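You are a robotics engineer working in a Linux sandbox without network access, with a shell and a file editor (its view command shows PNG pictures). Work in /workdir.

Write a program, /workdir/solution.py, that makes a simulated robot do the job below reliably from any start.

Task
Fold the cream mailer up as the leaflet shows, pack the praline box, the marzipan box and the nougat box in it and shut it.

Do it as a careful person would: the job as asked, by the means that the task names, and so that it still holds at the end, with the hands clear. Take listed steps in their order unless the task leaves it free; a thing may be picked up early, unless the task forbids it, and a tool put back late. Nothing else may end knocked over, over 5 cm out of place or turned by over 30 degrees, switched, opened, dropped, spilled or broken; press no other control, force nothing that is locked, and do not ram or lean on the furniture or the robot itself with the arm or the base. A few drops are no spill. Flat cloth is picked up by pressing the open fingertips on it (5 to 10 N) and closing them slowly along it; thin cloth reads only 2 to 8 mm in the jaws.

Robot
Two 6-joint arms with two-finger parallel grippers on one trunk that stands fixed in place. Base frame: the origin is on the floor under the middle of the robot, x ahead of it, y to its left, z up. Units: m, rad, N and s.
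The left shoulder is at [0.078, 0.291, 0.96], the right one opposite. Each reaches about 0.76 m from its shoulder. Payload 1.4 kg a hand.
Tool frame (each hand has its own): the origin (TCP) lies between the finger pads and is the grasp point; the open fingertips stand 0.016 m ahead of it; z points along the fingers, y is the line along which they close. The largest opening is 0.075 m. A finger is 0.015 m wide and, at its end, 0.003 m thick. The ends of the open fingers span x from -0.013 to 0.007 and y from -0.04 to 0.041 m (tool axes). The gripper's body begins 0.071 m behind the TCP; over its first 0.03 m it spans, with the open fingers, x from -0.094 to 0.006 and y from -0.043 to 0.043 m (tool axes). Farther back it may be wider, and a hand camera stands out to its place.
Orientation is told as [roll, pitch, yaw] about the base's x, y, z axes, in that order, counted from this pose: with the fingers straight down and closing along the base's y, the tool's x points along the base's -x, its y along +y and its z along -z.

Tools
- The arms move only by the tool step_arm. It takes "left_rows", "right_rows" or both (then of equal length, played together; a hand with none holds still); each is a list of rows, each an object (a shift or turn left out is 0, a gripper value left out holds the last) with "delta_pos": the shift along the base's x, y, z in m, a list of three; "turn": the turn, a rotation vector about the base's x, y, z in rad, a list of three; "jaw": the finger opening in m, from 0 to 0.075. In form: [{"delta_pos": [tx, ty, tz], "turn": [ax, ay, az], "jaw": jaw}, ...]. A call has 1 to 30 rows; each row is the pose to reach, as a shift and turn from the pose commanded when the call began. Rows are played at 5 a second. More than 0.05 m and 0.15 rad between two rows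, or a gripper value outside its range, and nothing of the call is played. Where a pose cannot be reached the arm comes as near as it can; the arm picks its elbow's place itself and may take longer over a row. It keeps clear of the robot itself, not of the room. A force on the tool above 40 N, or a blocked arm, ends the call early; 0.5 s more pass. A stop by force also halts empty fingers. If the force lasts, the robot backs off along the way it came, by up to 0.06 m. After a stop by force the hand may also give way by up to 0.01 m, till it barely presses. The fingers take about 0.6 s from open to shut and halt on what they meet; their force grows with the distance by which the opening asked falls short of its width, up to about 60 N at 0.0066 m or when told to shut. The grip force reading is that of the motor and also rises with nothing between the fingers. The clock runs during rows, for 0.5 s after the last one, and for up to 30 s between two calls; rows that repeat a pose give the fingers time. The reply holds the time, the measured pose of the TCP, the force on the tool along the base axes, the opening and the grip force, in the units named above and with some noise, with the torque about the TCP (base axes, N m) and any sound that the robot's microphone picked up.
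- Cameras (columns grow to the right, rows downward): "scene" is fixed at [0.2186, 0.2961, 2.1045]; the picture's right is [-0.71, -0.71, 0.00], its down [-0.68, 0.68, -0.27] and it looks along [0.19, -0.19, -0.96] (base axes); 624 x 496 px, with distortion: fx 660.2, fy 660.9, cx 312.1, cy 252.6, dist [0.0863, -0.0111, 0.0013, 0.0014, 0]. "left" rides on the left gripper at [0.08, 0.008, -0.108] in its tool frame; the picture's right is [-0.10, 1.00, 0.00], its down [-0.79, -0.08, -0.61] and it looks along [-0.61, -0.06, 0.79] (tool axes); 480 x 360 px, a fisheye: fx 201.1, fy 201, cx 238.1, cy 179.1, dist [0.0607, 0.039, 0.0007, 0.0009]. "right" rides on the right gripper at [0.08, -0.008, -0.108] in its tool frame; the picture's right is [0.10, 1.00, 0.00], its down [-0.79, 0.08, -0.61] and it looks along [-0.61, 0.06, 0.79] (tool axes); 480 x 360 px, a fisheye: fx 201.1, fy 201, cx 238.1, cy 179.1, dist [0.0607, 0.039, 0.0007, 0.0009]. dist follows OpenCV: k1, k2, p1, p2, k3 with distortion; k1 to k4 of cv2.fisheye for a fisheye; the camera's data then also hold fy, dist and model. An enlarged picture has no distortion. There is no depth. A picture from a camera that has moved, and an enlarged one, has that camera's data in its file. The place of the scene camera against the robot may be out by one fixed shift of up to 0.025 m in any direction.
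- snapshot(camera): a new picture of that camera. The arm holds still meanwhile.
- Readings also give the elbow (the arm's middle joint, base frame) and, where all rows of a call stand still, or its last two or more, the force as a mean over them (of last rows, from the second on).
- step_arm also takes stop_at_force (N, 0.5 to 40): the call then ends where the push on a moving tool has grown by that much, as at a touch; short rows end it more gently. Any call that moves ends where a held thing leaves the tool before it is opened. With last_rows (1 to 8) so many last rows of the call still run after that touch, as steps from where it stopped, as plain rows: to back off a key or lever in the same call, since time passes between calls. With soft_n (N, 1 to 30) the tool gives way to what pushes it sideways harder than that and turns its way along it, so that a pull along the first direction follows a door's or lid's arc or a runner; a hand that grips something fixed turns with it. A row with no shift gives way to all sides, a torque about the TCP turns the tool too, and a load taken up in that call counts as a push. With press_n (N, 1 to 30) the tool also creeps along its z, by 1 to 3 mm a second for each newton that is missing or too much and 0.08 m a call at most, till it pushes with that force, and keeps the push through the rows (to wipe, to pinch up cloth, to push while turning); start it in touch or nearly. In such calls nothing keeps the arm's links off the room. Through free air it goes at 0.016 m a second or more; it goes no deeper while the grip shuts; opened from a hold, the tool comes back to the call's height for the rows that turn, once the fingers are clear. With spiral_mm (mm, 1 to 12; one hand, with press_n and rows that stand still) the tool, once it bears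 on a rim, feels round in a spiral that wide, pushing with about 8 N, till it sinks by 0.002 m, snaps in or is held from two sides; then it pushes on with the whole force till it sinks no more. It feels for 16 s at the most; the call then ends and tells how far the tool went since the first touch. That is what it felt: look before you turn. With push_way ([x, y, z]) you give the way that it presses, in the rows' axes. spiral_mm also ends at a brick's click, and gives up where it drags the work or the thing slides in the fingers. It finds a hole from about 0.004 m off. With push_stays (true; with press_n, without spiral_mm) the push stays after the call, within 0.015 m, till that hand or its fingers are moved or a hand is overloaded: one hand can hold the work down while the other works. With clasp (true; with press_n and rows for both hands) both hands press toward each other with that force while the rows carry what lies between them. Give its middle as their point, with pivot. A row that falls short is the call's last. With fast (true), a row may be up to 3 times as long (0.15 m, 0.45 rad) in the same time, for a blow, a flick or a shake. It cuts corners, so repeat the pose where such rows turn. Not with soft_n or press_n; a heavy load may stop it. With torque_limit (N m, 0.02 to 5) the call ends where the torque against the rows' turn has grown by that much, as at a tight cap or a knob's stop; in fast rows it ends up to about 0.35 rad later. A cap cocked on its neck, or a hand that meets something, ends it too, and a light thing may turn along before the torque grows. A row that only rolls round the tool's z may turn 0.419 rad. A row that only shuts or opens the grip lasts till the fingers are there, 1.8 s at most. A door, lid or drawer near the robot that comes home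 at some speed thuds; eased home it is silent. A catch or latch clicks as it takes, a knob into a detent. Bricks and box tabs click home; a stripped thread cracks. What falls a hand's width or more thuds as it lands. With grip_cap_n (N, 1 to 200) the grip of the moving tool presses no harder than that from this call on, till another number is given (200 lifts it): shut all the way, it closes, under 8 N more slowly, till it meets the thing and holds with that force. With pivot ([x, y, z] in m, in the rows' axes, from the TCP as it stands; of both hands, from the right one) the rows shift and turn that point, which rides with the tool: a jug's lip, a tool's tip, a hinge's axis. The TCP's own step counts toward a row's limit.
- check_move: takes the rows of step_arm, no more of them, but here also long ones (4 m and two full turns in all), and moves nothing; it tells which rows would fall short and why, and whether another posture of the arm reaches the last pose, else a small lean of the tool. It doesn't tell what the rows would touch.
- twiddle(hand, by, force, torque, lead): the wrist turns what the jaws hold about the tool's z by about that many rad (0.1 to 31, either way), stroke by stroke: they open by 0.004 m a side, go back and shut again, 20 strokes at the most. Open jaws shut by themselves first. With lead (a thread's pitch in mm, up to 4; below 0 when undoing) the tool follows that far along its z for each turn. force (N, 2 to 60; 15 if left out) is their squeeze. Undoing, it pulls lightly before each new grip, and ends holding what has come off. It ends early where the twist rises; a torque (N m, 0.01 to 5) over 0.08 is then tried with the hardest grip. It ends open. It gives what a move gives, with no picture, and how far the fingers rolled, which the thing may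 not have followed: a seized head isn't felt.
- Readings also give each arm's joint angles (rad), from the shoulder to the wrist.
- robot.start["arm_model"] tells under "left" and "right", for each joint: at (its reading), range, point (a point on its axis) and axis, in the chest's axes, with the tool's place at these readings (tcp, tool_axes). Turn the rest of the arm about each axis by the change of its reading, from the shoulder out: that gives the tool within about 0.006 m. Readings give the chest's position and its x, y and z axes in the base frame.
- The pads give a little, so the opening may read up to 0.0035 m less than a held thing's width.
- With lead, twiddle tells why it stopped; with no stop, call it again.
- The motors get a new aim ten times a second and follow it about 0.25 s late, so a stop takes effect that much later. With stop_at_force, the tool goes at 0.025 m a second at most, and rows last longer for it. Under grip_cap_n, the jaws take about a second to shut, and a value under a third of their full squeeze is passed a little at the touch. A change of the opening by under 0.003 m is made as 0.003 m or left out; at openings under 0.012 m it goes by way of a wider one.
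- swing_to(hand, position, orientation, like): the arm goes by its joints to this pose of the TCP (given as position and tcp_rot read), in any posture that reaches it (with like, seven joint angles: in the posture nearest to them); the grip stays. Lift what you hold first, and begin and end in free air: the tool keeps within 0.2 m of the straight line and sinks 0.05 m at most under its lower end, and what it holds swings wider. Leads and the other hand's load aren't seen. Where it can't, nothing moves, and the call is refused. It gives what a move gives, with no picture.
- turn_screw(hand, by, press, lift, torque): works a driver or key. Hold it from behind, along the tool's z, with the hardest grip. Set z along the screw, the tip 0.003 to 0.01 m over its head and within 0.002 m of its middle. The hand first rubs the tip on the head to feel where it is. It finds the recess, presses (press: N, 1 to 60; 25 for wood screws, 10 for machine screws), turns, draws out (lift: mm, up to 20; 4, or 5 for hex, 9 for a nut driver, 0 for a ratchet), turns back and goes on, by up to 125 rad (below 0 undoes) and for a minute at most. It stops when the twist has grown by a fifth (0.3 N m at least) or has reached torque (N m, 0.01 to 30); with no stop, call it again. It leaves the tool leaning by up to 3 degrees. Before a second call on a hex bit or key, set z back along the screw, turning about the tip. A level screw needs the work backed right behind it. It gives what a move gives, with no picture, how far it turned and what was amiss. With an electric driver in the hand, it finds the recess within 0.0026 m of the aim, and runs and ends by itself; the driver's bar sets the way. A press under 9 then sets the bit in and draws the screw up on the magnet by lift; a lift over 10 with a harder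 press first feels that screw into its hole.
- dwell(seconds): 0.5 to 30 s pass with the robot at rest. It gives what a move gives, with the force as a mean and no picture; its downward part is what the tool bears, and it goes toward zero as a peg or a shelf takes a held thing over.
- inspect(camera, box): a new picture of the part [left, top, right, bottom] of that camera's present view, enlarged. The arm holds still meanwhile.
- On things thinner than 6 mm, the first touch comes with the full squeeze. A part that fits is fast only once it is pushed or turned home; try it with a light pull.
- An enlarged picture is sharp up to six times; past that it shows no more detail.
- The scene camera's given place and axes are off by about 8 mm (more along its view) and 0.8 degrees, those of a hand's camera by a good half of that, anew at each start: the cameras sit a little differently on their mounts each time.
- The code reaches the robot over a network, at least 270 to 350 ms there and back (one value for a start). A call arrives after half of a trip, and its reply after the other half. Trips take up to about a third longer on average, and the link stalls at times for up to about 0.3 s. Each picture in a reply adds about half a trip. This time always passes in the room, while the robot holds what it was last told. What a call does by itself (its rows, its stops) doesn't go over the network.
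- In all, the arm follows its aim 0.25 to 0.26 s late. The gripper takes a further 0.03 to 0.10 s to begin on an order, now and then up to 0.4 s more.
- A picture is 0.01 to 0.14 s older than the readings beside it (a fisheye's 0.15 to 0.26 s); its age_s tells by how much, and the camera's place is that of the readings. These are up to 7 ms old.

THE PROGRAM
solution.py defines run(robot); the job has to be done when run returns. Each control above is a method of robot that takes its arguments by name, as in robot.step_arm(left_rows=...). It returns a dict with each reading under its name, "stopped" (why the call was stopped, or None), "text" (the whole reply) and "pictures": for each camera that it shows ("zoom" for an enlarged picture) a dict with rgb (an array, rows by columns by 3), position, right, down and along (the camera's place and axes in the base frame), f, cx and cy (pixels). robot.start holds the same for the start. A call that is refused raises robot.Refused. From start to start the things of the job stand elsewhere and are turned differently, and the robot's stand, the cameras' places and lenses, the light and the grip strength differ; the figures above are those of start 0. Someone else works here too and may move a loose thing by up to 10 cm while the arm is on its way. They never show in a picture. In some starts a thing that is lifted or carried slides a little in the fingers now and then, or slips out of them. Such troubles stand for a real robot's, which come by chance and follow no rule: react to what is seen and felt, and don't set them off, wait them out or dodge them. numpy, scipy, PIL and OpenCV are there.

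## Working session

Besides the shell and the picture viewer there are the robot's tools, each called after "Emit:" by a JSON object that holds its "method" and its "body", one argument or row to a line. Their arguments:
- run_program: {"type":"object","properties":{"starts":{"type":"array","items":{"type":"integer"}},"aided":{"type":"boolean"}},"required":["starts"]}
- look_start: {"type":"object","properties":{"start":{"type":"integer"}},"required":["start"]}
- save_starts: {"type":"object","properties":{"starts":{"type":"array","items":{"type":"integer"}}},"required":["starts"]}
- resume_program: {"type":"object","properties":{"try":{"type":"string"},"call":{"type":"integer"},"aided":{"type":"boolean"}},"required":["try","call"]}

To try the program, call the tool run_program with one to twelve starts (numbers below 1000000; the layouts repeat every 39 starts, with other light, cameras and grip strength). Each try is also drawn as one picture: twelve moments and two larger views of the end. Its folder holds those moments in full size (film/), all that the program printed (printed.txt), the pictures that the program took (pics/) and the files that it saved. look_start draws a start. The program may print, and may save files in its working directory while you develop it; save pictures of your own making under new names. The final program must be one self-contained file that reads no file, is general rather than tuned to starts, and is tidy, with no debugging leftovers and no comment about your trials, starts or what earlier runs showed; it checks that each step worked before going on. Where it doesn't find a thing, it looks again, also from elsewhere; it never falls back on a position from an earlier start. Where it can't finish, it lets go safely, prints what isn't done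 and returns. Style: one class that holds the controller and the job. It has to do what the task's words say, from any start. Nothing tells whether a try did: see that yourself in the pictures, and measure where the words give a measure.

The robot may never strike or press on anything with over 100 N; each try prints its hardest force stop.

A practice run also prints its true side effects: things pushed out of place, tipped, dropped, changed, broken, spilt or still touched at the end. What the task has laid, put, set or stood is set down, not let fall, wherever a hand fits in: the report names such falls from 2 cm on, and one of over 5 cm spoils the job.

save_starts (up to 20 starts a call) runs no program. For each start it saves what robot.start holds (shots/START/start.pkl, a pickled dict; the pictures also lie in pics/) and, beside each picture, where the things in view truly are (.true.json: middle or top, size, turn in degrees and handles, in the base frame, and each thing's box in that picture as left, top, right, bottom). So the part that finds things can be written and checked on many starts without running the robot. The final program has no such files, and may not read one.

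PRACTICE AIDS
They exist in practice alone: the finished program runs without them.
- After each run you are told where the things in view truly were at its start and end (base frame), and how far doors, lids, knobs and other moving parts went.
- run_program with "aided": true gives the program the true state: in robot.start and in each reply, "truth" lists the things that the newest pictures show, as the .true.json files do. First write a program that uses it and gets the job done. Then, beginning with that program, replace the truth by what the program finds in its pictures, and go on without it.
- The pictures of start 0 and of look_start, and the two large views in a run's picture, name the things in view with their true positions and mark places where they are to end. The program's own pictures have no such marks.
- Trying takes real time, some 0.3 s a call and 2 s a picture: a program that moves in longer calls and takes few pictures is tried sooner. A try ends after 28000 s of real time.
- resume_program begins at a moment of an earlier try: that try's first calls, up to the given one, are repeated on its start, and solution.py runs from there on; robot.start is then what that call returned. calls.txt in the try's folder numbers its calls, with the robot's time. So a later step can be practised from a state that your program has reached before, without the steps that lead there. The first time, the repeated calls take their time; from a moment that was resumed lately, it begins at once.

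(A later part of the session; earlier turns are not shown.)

```bash
cd /workdir; sed -n 1,520p dev/job.py
```

```text
"""Fold the mailer as its leaflet shows, pack the three treat boxes and shut it."""
from itertools import product

import cv2
import numpy as np
from scipy.spatial import cKDTree
from scipy.spatial.transform import Rotation, Slerp

HANDS = ("left", "right")
TABLE = 0.72
UP = np.array([0.0, 0.0, 1.0])
TIP = np.array([0.0, 0.0, 0.016])
DOWNWARD = np.diag([-1.0, 1.0, -1.0])
JOINTS = [0, 1, 3, 4, 5, 6]
STIFFNESS = np.array([80.0, 80.0, 80.0, 12.0, 10.0, 10.0])
FRICTION_LAG = np.array([4.0, 13.0, 8.0, 10.0, 9.0, 7.0]) * 1e-3
UNSEEN_GIVE = np.array([0.0, 0.0, 0.0, 0.01, 0.01, 0.01])
HALF_CARD = 0.0015
OTHER = {"left": "right", "right": "left"}
SIGN = {"left": -1, "right": 1}
SIDE = (" outer", " top", " inner")
EARS = (" front ear", " back ear")
OPEN = 0.03
FLOOR_SPOTS = sorted(product((0, -30, 30, -60, 60), (0, -22, 22, -42, 42)), key=lambda spot: np.hypot(*spot))
HOLD_WAYS = sorted(product((0, -30, 30, -60, 60, -90, 90, -120, 120), (0, 12, -12, 23, -23, 33, -33), (0, -10, -20, -30, 10)),
                   key=lambda way: np.hypot(*way[1:]))
# Rolling a side up: its three creases' angles, the finger's distance down the inner wall, the hand's lean.
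SIDE_ROLL = ((14, 3, 3, 47, 55), (40, 8, 8, 46, 50), (65, 8, 8, 44, 44), (90, 12, 8, 42, 35), (90, 44, 13, 42, 24),
             (90, 74, 14, 42, 12), (90, 86, 30, 42, 6), (90, 90, 50, 43, 2), (90, 88, 72, 45, 0))
ELASTIC = 11.0
KEPT = 0.6
SLIP = 0.45
YIELD = 18.0
EAR_PEAK = 156.0
WING_PEAK = 165.0
HOOK = 28.0
TREATS = {"praline box": (0.020, 0.037, 0.0095), "marzipan box": (0.020, 0.038, 0.0085), "nougat box": (0.019, 0.036, 0.0085)}
GENTLE = 10.0

g=lambda v:','.join(f'{x:.0f}' for x in v)


def turn(vector):
    return cv2.Rodrigues(np.asarray(vector, float))[0]


def turn_of(matrix):
    return Rotation.from_matrix(matrix).as_rotvec()


def unit(vector):
    return vector / np.linalg.norm(vector, axis=-1, keepdims=True)


def sind(angle):
    return np.sin(np.radians(angle))


def cosd(angle):
    return np.cos(np.radians(angle))


def make_panels():
    """The blank in mm, u to the right and v toward the lid: parent, hinge point, hinge axis, outline."""
    def whole(half):
        return half + [(-u, v) for u, v in half[::-1]]

    notch = [(11 * cosd(a), -117.8 + 11 * sind(a)) for a in (0, 30, 60)]
    tuck = [(73.5, 221.2), (73.5, 258.4), (71.8, 266.6), (67, 273.9), (59.6, 278.8), (51.3, 280.4)]
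    ear = [(85, 57.8), (133.1, 57.8), (137.2, 62), (137.2, 100), (111.7, 114.3), (85, 115.6)]
    outer = [(88.3, 54.3), (95, 56), (153, 56), (153, -56), (95, -56), (88.3, -54.3)]
    top = [(151.3, 52), (158.1, 52), (158.1, -52), (151.3, -52)]
    inner = [(158.1, 51.6), (221.7, 48.6), (221.7, -48.6), (158.1, -51.6)]
    wing = [(77, 120.6), (85.7, 121.8), (95, 125.2), (105.2, 131.6), (115.6, 141.5), (125, 153),
            (132.9, 165.3), (132.9, 197.3), (77, 217.3)]
    panels = {
        "floor": (None, (0, 0), (1, 0), whole([(88.3, -54), (88.3, 54)])),
        "front": ("floor", (0, -54), (-1, 0), whole([(86.7, -54), (86.7, -117.8)] + notch)),
        "back": ("floor", (0, 54), (1, 0), whole([(86.7, 54), (86.7, 118)])),
        "lid": ("back", (0, 117.4), (1, 0), whole([(78.7, 117.4), (78.7, 222.8)])),
        "tuck": ("lid", (0, 221.2), (1, 0), whole(tuck)),
    }
    for s, side in ((1, "right"), (-1, "left")):
        for name, parent, hinge, outline, flip in (
                ("front ear", "front", 85, ear, -1), ("back ear", "back", 85, ear, 1),
                ("outer", "floor", 88.3, outer, 1), ("top", side + " outer", 151.3, top, 1),
                ("inner", side + " top", 158.1, inner, 1), ("wing", "lid", 77, wing, 1)):
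            panels[side + " " + name] = (parent, (s * hinge, 0), (0, -s), [(s * u, flip * v) for u, v in outline])
    return panels


def outer_edge(name):
    """The way out from a panel's crease, how far its outer edge lies that way, and the crease's point behind its middle."""
    _, hinge, axis, outline = PANELS[name]
    out = np.array([-axis[1], axis[0], 0.0])
    far = (np.array(outline) - hinge) @ out[:2]
    return out, far.max(), np.r_[np.array(outline)[far == far.max()].mean(0), 0] - far.max() * out


def raster(outlines, holes=()):
    mask = np.zeros((960, 1040), np.uint8)
    for value, shapes in ((1, outlines), (0, holes)):
        for shape in shapes:
            cv2.fillPoly(mask, [np.int32((np.array(shape) + [260, 160]) * 32)], value, shift=4)
    return mask


def look_up(table, uv, *index):
    row = np.clip(uv[..., 1] * 2000 + 320.5, 0, 959).astype(int)
    col = np.clip(uv[..., 0] * 2000 + 520.5, 0, 1039).astype(int)
    return table[index + (row, col)]


def covered(mask, uv, *index):
    return look_up(mask, uv, *index) > 0


def make_hand():
    """Points on the shut hand in its own axes, and the side to which each moves as the fingers open."""
    points = []
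    for z in (16, 11, 5, -1, -8, -15, -23, -32, -42, -53):
        back = np.interp(z, (-54, -49, -40, -21, 16), (-96, -75, -57, -39, -7))
        thick = np.interp(z, (-64, -40, -11, 16), (24, 18.6, 6.6, 2))
        points += [(x, s * y, z, s) for x in np.linspace(back, 6.5, 3 + int(-back / 11)) for s in (1, -1) for y in (0, thick)]
    points += [(x, y, z, 0) for x in np.linspace(-96, 6, 8) for y in np.linspace(-46, 46, 7) for z in (-60, -72, -85)
               if z != -72 or abs(y) == 46 or x in (-96, 6)]
    points += [(-44 + 29 * cosd(a), 29 * sind(a), z, 0) for a in range(0, 360, 45) for z in range(-100, -170, -16)]
    points += [(x, 0, -125, 0) for x in range(-10, 70, 12)]
    points += [(85 + x, y, -115 + z, 0) for x in (-18, 18) for y in (-22, 0, 22) for z in (-18, 0, 18)]
    points = np.array(points)
    return points[:, :3] / 1000, np.outer(points[:, 3], (0, 0.5, 0))


def make_edges():
    """Points along the cut edges and the creases: panel, whether on a crease, place, direction along and out of the panel."""
    found = []
    for k, outline in [(k, PANELS[name][3]) for k, name in enumerate(NAMES)] + [(0, slot) for slot in SLOTS]:
        corners = np.array(outline, float) / 1000
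        for a, b in zip(corners, np.roll(corners, -1, 0)):
            along, count = unit(b - a), round(np.linalg.norm(b - a) / 0.0035)
            for i in range(count):
                point = a + (b - a) * (i + 0.5) / count
                for out in (along[::-1] * (1, -1), along[::-1] * (-1, 1)):
                    crease = k > 0 and abs((point - HINGES[k, :2]) @ out) < 1e-6 and out @ outer_edge(NAMES[k])[0][:2] < -0.99
                    if crease or covered(BLANK, point - 0.0012 * out) and not covered(BLANK, point + 0.0009 * out):
                        found.append((k, crease, *point, 0, *along, 0, *out, 0))
    found = np.array(found)
    return found[:, 0].astype(int), found[:, 1] > 0, found[:, 2:5], found[:, 5:8], found[:, 8:]


PANELS = make_panels()
NAMES = list(PANELS)
SLOTS = [[(a * u, b * v) for u, v in ((80.6, 17), (85.6, 17), (85.6, 40.2), (80.6, 40.2))]
         for a in (1, -1) for b in (1, -1)]
HINGES = np.array([np.r_[PANELS[name][1], 0] / 1000 for name in NAMES])
AXES = np.array([np.r_[PANELS[name][2], 0.0] for name in NAMES])
SPRING = np.array([2.4e-3 * np.ptp(np.array(PANELS[name][3]) @ PANELS[name][2]) for name in NAMES])
MASKS = np.array([raster([PANELS[name][3]]) for name in NAMES])
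BLANK = raster([PANELS[name][3] for name in NAMES], SLOTS)
GAPS = np.array([np.uint8(np.minimum(cv2.distanceTransform(1 - mask, cv2.DIST_L2, 5), 255)) for mask in MASKS])
HAND, HAND_SIDE = make_hand()
BALL = unit(np.array([p for p in np.ndindex(3, 3, 3) if p.count(1) in (0, 2)]) - 1.0)
PLATFORM = (np.array([-0.1, 0.0, 0.5]), 0.0, np.array([0.262, 0.6, 0.367]))
EDGE_PANEL, EDGE_CREASE, EDGE_POINT, EDGE_ALONG, EDGE_OUT = make_edges()
PARENTS = np.array([0] + [NAMES.index(PANELS[name][0]) for name in NAMES[1:]])

# What is estimated: each arm's errors (joint offsets, shift and tilt of its base, twist of its camera,
# and the small turn and shift that differ from pose to pose), the mailer's place and each crease's angle.
ARM = {"left": slice(0, 21), "right": slice(21, 42)}
ARM_SPREAD = np.array([0.012, 0.02, 0.02, 0.05, 0.02, 0.06] + [0.007] * 3 + [0.012] * 3 + [0.004] * 3
                      + [0.003] * 3 + [0.001] * 3)
PLACE = slice(42, 45)
FOLD = slice(45, 45 + len(NAMES))
CARRIES = np.eye(len(NAMES), dtype=bool)
for child in range(len(NAMES) - 1, 0, -1):
    CARRIES[PARENTS[child]] |= CARRIES[child]


def project(view, points):
    local = (points - view["place"]) @ view["axes"]
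    x, y, z = np.moveaxis(local, -1, 0)
    k = view.get("dist")
    if view.get("model") == "fisheye":
        r = np.hypot(x, y) + 1e-12
        t = np.arctan2(r, z)
        gain = t * (1 + k[0] * t ** 2 + k[1] * t ** 4 + k[2] * t ** 6 + k[3] * t ** 8) / r
        x, y = x * gain, y * gain
    else:
        x, y = x / np.maximum(z, 1e-3), y / np.maximum(z, 1e-3)
        if k is not None:
            r2 = np.minimum(x * x + y * y, 2.0)
            gain = 1 + k[0] * r2 + k[1] * r2 ** 2 + k[4] * r2 ** 3
            x, y = (x * gain + 2 * k[2] * x * y + k[3] * (r2 + 2 * x * x),
                    y * gain + k[2] * (r2 + 2 * y * y) + 2 * k[3] * x * y)
    return np.stack([view["f"] * x + view["cx"], view.get("fy", view["f"]) * y + view["cy"]], -1)


def sample(image, pixels):
    grid = np.ascontiguousarray(pixels, np.float32).reshape(len(pixels), -1, 2)
    values = cv2.remap(image, grid, None, cv2.INTER_LINEAR, borderMode=cv2.BORDER_REPLICATE)
    return values.reshape(pixels.shape[:-1] + image.shape[2:])


class GiveUp(Exception):
    pass


class MailerJob:
    def __init__(self, robot):
        self.robot = robot
        self.reading = robot.start
        self.state = np.zeros(FOLD.stop)
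        self.cov = np.diag(np.r_[ARM_SPREAD, ARM_SPREAD, 1.0, 1.0, 1.0, np.full(len(NAMES), 1e-4)] ** 2)
        self.chain, self.mount, self.lens = {}, {}, {}
        self.sent, self.last, self.jaw, self.trim = {}, {}, {}, {}
        self.blocks = {"platform": PLATFORM}
        self.rests = dict.fromkeys(NAMES, 0.0)
        self.held, self.carried = {}, None
        self.table_edge = 0.31
        self.lag = {hand: np.array([FRICTION_LAG, FRICTION_LAG]) for hand in HANDS}
        for hand in HANDS:
            self.learn_arm(hand)
            self.resync(hand)

    # ---- the arms ----

    def learn_arm(self, hand):
        start = self.robot.start
        model, picture = start["arm_model"][hand], start["pictures"][hand]
        chest = np.array(start["chest position"])
        self.chain[hand] = dict(
            at=np.array(model["at"])[JOINTS], limits=np.array(model["range"])[JOINTS],
            points=np.array(model["point"])[JOINTS] + chest, axes=unit(np.array(model["axis"])[JOINTS]),
            tcp=np.array(model["tcp"]) + chest, tool=turn(turn_of(np.array(model["tool_axes"]).T)),
            rest=np.array([0.6 if hand == "left" else -0.6, 0.5, 1.2, 0.8, 1.57, 0.0]))
        place, axes = self.read_pose(hand)
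        camera = np.c_[picture["right"], picture["down"], picture["along"]]
        self.mount[hand] = self.lens[hand] = (axes.T @ (picture["position"] - place), turn(turn_of(axes.T @ camera)))

    def read_pose(self, hand):
        axes = Rotation.from_euler("xyz", self.reading[hand + "_tcp_rot"]).as_matrix() @ DOWNWARD
        return np.array(self.reading[hand + "_position"]), axes

    def read_joints(self, hand):
        guess = np.array(self.reading[hand + "_joint angles"])[JOINTS]
        return self.inverse(hand, *self.read_pose(hand), guess)[0]

    def forward(self, hand, q):
        chain = self.chain[hand]
        rot, shift, points, axes = np.eye(3), np.zeros(3), [], []
        for point, axis, angle in zip(chain["points"], chain["axes"], q - chain["at"]):
            points.append(rot @ point + shift)
            axes.append(rot @ axis)
            rot = rot @ turn(axis * angle)
            shift = points[-1] - rot @ point
        return rot @ chain["tcp"] + shift, rot @ chain["tool"], np.array(points), np.array(axes)

    def inverse(self, hand, place, axes, q):
        limits = self.chain[hand]["limits"]
        for _ in range(40):
            here, rot, points, hinges = self.forward(hand, q)
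            error = np.r_[place - here, 0.2 * cv2.Rodrigues(axes @ rot.T)[0].ravel()]
            if np.abs(error).max() < 1e-5:
                break
            jac = np.r_[np.cross(hinges, here - points).T, 0.2 * hinges.T]
            step = jac.T @ np.linalg.solve(jac @ jac.T + 1e-5 * np.eye(6), error)
            q = np.clip(q + step * min(1, 0.4 / np.abs(step).max()), limits[:, 0] - 0.1, limits[:, 1] + 0.1)
        return q, np.linalg.norm(error)

    def sag(self, hand, q):
        """How far the wrist hangs under the hand's weight without its motors telling."""
        place, axes, points, hinges = self.forward(hand, q)
        return UNSEEN_GIVE * (np.cross(hinges, place + axes @ (-0.03, 0, -0.12) - points) @ (-11 * UP))

    def true_pose(self, hand, q, state=None):
        errors = (self.state if state is None else state)[ARM[hand]]
        place, axes = self.forward(hand, q + errors[:6] + self.sag(hand, q))[:2]
        base, tilt = self.chain[hand]["points"][0], turn(errors[9:12])
        tip = base + tilt @ (place + axes @ TIP - base) + errors[6:9] + errors[18:]
        axes = turn(errors[15:18]) @ tilt @ axes
        return tip - axes @ TIP, axes

    def joints_for(self, hand, place, axes, guess):
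        """The readings at which the tool truly has this pose, and whether the arm gets there."""
        errors, limits = self.state[ARM[hand]], self.chain[hand]["limits"]
        base, tilt = self.chain[hand]["points"][0], turn(errors[9:12])
        tip = base + tilt.T @ (place + axes @ TIP - errors[6:9] - errors[18:] - base)
        axes = tilt.T @ turn(-errors[15:18]) @ axes
        q, miss = self.inverse(hand, tip - axes @ TIP, axes, guess + errors[:6])
        q = q - errors[:6] - self.sag(hand, q)
        return q, miss < 1e-3 and (q > limits[:, 0] + 0.02).all() and (q < limits[:, 1] - 0.02).all()

    def pose(self, hand):
        return self.true_pose(hand, self.read_joints(hand))

    def resync(self, hand):
        self.sent[hand] = self.read_pose(hand)
        self.last[hand] = dict(q=self.read_joints(hand), jaw=self.reading[hand + "_width"], at=TIP, load=np.zeros(6),
                               way=np.zeros(6))
        self.jaw[hand], self.trim[hand] = self.last[hand]["jaw"], np.zeros(6)

    def plan(self, hand, aims, pace):
        """Rows of joint readings that lead through the aims: straight lines, or by the joints for a swing."""
        rows = [self.last[hand]]
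        for aim in aims:
            old = rows[-1]
            place, axes = self.true_pose(hand, old["q"])
            at, load, jaw = aim.get("at", TIP), aim.get("load", np.zeros(6)), aim.get("jaw", old["jaw"])
            start = place + axes @ at
            end, twist = aim.get("point", start), turn_of(aim.get("axes", axes) @ axes.T)
            step = aim.get("pace", pace) / 1000
            count = max(np.linalg.norm(end - start) / step, np.linalg.norm(twist) / min(0.11, 0.03 + 4 * step),
                        np.linalg.norm((load - old["load"])[:3]) / 3, aim.get("rows", 1))
            if aim.get("swing"):
                goal = self.reach(hand, end - aim["axes"] @ at, aim["axes"], self.chain[hand]["rest"])
                count = max(count, np.abs(goal - old["q"]) @ (14, 14, 10, 5, 5, 3) / 1.5, np.abs(goal - old["q"]).max() * 10)
            count = int(np.ceil(count - 1e-6))
            parts = np.arange(1, count + 1) / count
            if aim is aims[-1] and np.linalg.norm(end - start) / count > 0.007:
                parts = np.r_[parts[:-1], 1 - 0.4 / count, 1 - 0.12 / count, 1]
            for part in parts:
                if aim.get("swing"):
                    q = old["q"] + part * (goal - old["q"])
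                else:
                    rot = turn(twist * part) @ axes
                    q = self.reach(hand, start + (end - start) * part - rot @ at, rot, rows[-1]["q"])
                rows.append(dict(q=q, at=at, load=old["load"] + (load - old["load"]) * part, folds=aim.get("folds", {}),
                                 jaw=old["jaw"] + (jaw - old["jaw"]) * part if aim.get("ease") else jaw,
                                 way=np.clip(rows[-1]["way"] + (q - rows[-1]["q"]) / 0.0015, -1, 1)))
        return rows

    def reach(self, hand, place, axes, guess):
        q, possible = self.joints_for(hand, place, axes, guess)
        if not possible:
            raise GiveUp(f"the {hand} hand cannot reach {np.round(place, 3)} {np.round(q, 2)}")
        return q

    def leverage(self, hand, row):
        """How the row's tool point shifts and turns with each joint."""
        place, axes, points, hinges = self.forward(hand, row["q"])
        return np.c_[np.cross(hinges, place + axes @ row["at"] - points), hinges]

    def command(self, hand, row):
        """The pose to ask for so that the soft joints come to the row's readings and push with its load."""
        lag = row["way"] * np.where(row["way"] > 0, *self.lag[hand])
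        give = self.leverage(hand, row) @ row["load"] / STIFFNESS
        q = row["q"] + give / max(1, np.abs(give).max() / 0.15) + lag + self.trim[hand]
        limits = self.chain[hand]["limits"]
        return self.forward(hand, np.clip(q, limits[:, 0] + 0.01, limits[:, 1] - 0.01))[:2]

    def force(self, hand):
        """The force that the tool exerts, from how far the joints stay behind their command."""
        row, q = self.last[hand], self.read_joints(hand)
        behind = self.inverse(hand, *self.sent[hand], q)[0] - q - row["way"] * np.where(row["way"] > 0, *self.lag[hand])
        weight = 1 / FRICTION_LAG
        return np.linalg.lstsq(self.leverage(hand, dict(row, q=q))[:, :3] * (weight / STIFFNESS)[:, None], behind * weight)[0]

    def move(self, ways, pace=30, trimmed=False, cap=200):
        """Play each hand's aims; pace is the longest step of a row in mm. False if the arms were stopped."""
        plans = {hand: self.plan(hand, aims, pace) for hand, aims in ways.items()}
        length, poses, steps = max(map(len, plans.values())), dict(self.sent), []
        for hand, rows in plans.items():
            rows += rows[-1:] * (length - len(rows))
            self.trim[hand] = self.trim[hand] * trimmed
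        for i in range(1, length):
            before, poses = poses, {hand: self.command(hand, rows[i]) for hand, rows in plans.items()}
            gaps = {hand: (poses[hand][0] - before[hand][0], turn_of(poses[hand][1] @ before[hand][1].T)) for hand in plans}
            parts = 1 + int(max(max(np.linalg.norm(shift) / 0.046, np.linalg.norm(twist) / 0.14) for shift, twist in gaps.values()))
            for part in np.arange(1, parts + 1) / parts:
                steps.append({hand: (before[hand][0] + part * shift, turn(part * twist) @ before[hand][1], plans[hand][i])
                              for hand, (shift, twist) in gaps.items()})
        steps.append(steps[-1])
        return all(self.play(steps[first:first + 30], cap) for first in range(0, len(steps), 30))

    def travel(self, ways, pace=30):
        """Move through free air, and learn from where the joints come to rest how much they stick."""
        before = {hand: self.last[hand]["q"] for hand in ways}
        if not self.move(ways, pace):
            return False
        for hand in ways:
            row = self.last[hand]
            short = (row["q"] - self.read_joints(hand)) * row["way"]
            for j in np.flatnonzero(((row["q"] - before[hand]) * row["way"] > 0.04) & (np.abs(row["way"]) == 1)):
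                shares = (0.4, 0.2) if row["way"][j] > 0 else (0.2, 0.4)
                self.lag[hand][:, j] = np.clip(self.lag[hand][:, j] + np.multiply(shares, np.clip(short[j], -0.01, 0.01)), 0, 0.03)
        return True

    def correct(self, hand, firm=None):
        """Trim the commands by what the joints fall short, except along a firm contact. Gives the miss in mm."""
        row = self.last[hand]
        short, lever = row["q"] - self.read_joints(hand), self.leverage(hand, row)[:, :3]
        if firm is not None:
            torque = lever @ firm
            short -= torque / STIFFNESS * (torque @ short) / (torque @ (torque / STIFFNESS))
        self.trim[hand] = np.clip(self.trim[hand] + short, -3 / STIFFNESS - 0.01, 3 / STIFFNESS + 0.01)
        return np.linalg.norm(short @ lever) * 1000

    def steer(self, hand, aims, chunk=3, pace=8, within=2.0, tries=3, trimmed=False, cap=200):
        """Lead one hand through the aims in short stretches, correcting it by its readings."""
        for first in range(0, len(aims), chunk):
            stretch = aims[first:first + chunk]
            partner = {OTHER[hand]: [aim["partner"] for aim in stretch]} if "partner" in stretch[0] else {}
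            if not self.move({hand: stretch} | partner, pace, trimmed or first > 0, cap):
                return False
            miss = self.correct(hand, stretch[-1].get("firm"))
        for _ in range(tries):
            if miss < within:
                break
            if not self.move({hand: [dict(aims[-1], swing=False, rows=1)]}, pace, True, cap):
                return False
            miss = self.correct(hand, aims[-1].get("firm"))
        return True

    def play(self, steps, cap):
        calls = {}
        for hand in steps[0]:
            (origin, basis), calls[hand + "_rows"] = self.sent[hand], []
            for place, axes, row in (step[hand] for step in steps):
                order = dict(delta_pos=(place - origin).tolist(), turn=turn_of(axes @ basis.T).tolist())
                if abs(row["jaw"] - self.jaw[hand]) >= 0.003:
                    order["jaw"] = self.jaw[hand] = float(row["jaw"])
                calls[hand + "_rows"].append(order)
                self.sent[hand], self.last[hand] = (place, axes), dict(row, folds={})
                self.set_folds(row.get("folds", {}))
        self.reading = self.robot.step_arm(**calls, grip_cap_n=GENTLE if self.carried else cap)
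        halted = [hand for hand in HANDS if self.reading["stopped"] or f"{hand} hand out of reach" in self.reading["text"]]
        for hand in halted:
            self.resync(hand)
        return not halted

    # ---- the mailer's own frame: mm, u to its right, v toward its lid, heights above the table ----

    def fold(self, name):
        return np.degrees(self.state[FOLD][NAMES.index(name)])

    def set_folds(self, folds):
        for name, angle in folds.items():
            self.state[FOLD][NAMES.index(name)] = np.radians(angle)

    def basis(self):
        return turn(UP * self.state[PLACE][2])

    def world(self, point):
        return np.r_[self.state[PLACE][:2], TABLE] + self.basis() @ point / 1000

    def local(self, point):
        return (point - np.r_[self.state[PLACE][:2], TABLE]) @ self.basis() * 1000

    @staticmethod
    def attitude(heading=0.0, lean_u=0.0, lean_v=0.0):
        """Fingers down with the camera in front, turned by the heading, then the wrist leant toward u and v."""
        down = np.array([[0.0, -1.0, 0.0], [-1.0, 0.0, 0.0], [0.0, 0.0, -1.0]])
        return turn(np.radians([-lean_v, lean_u, 0])) @ turn(UP * np.radians(heading)) @ down

    def within_reach(self, hand, point, axes, spare=0.3):
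        """These tool axes, leant toward the arm's shoulder as far as it takes to leave the elbow bent."""
        tip, basis, chain = self.world(np.array(point, float)), self.basis(), self.chain[hand]
        across = unit(np.cross(tip - chain["points"][0], UP))
        for lean in np.radians(np.arange(0, 50, 2)):
            leant = turn(across * lean) @ basis @ axes
            q, possible = self.joints_for(hand, tip - leant @ TIP, leant, chain["rest"])
            if possible and q[2] > chain["limits"][2, 0] + spare:
                return basis.T @ leant
        raise GiveUp(f"the {hand} hand cannot reach {np.round(tip, 3)}")

    def aim(self, point, axes=None, jaw=None, force=(0, 0, 0), torque=(0, 0, 0), at=(0, 0, 16), **more):
        """A waypoint: the tool's point `at` is to be at this point and exert this force and torque."""
        basis = self.basis()
        more.update(point=self.world(point), at=np.array(at) / 1000, load=np.r_[basis @ force, basis @ torque])
        if axes is not None:
            more["axes"] = basis @ axes
        if "firm" in more:
            more["firm"] = basis @ more["firm"]
        if jaw is not None:
            more["jaw"] = jaw / 1000
        return more

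    # ---- seeing ----

    def frames(self, state=None):
        """Rotation and shift that carry each panel from the flat drawing to where it is."""
        state = self.state if state is None else state
        x, y, yaw = state[PLACE]
        rots, shifts = [turn(UP * yaw)], [np.array([x, y, TABLE + HALF_CARD])]
        for name, angle in zip(NAMES[1:], state[FOLD][1:]):
            parent, hinge, axis, _ = PANELS[name]
            k, hinge, fold = NAMES.index(parent), np.r_[hinge, 0] / 1000, turn(np.r_[axis, 0] * angle)
            rots.append(rots[k] @ fold)
            shifts.append(shifts[k] + rots[k] @ (hinge - fold @ hinge))
        return np.array(rots), np.array(shifts)

    def make_view(self, camera, picture):
        view = dict(picture, hand=camera if camera in HANDS else None, place=np.array(picture["position"]),
                    axes=turn(turn_of(np.c_[picture["right"], picture["down"], picture["along"]])))
        view["smooth"] = cv2.GaussianBlur(picture["rgb"].astype(np.float32), (0, 0), 0.7)
        if view["hand"]:
            axes = view["axes"] @ self.mount[camera][1].T
            view["q"] = self.inverse(camera, view["place"] - axes @ self.mount[camera][0], axes, self.last[camera]["q"])[0]
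            view["jaw"] = self.reading[camera + "_width"]
            view["place"], view["axes"] = self.camera_pose(view, self.state)
            view["free"] = self.unhidden(view)
        return view

    def unhidden(self, view):
        """The pixels of a hand's camera that neither the lens's rim nor an arm takes up."""
        free = np.zeros(view["rgb"].shape[:2], np.uint8)
        cv2.circle(free, (int(view["cx"]), int(view["cy"])), int(1.2 * view["f"]), 1, -1)
        for hand in HANDS:
            points = self.body(hand, view["q"] if hand == view["hand"] else self.read_joints(hand), self.reading[hand + "_width"])
            glove, ahead = points[:len(HAND)], unit(points - view["place"]) @ view["axes"][:, 2] > 0
            parts = [HAND_SIDE[:, 1] > 0, HAND_SIDE[:, 1] < 0, (HAND_SIDE[:, 1] == 0) & (HAND[:, 0] < 0.01)]
            parts = [glove[part & ahead[:len(HAND)]] for part in parts]
            if hand != view["hand"]:
                parts += [glove[(HAND[:, 0] > 0.01) & ahead[:len(HAND)]], points[len(HAND):][ahead[len(HAND):]]]
            for part in parts:
                if len(part) > 2:
                    cv2.fillConvexPoly(free, cv2.convexHull(np.int32(project(view, part))), 0)
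        return cv2.erode(free, np.ones((7, 7)), borderValue=0)

    def snap(self, camera):
```

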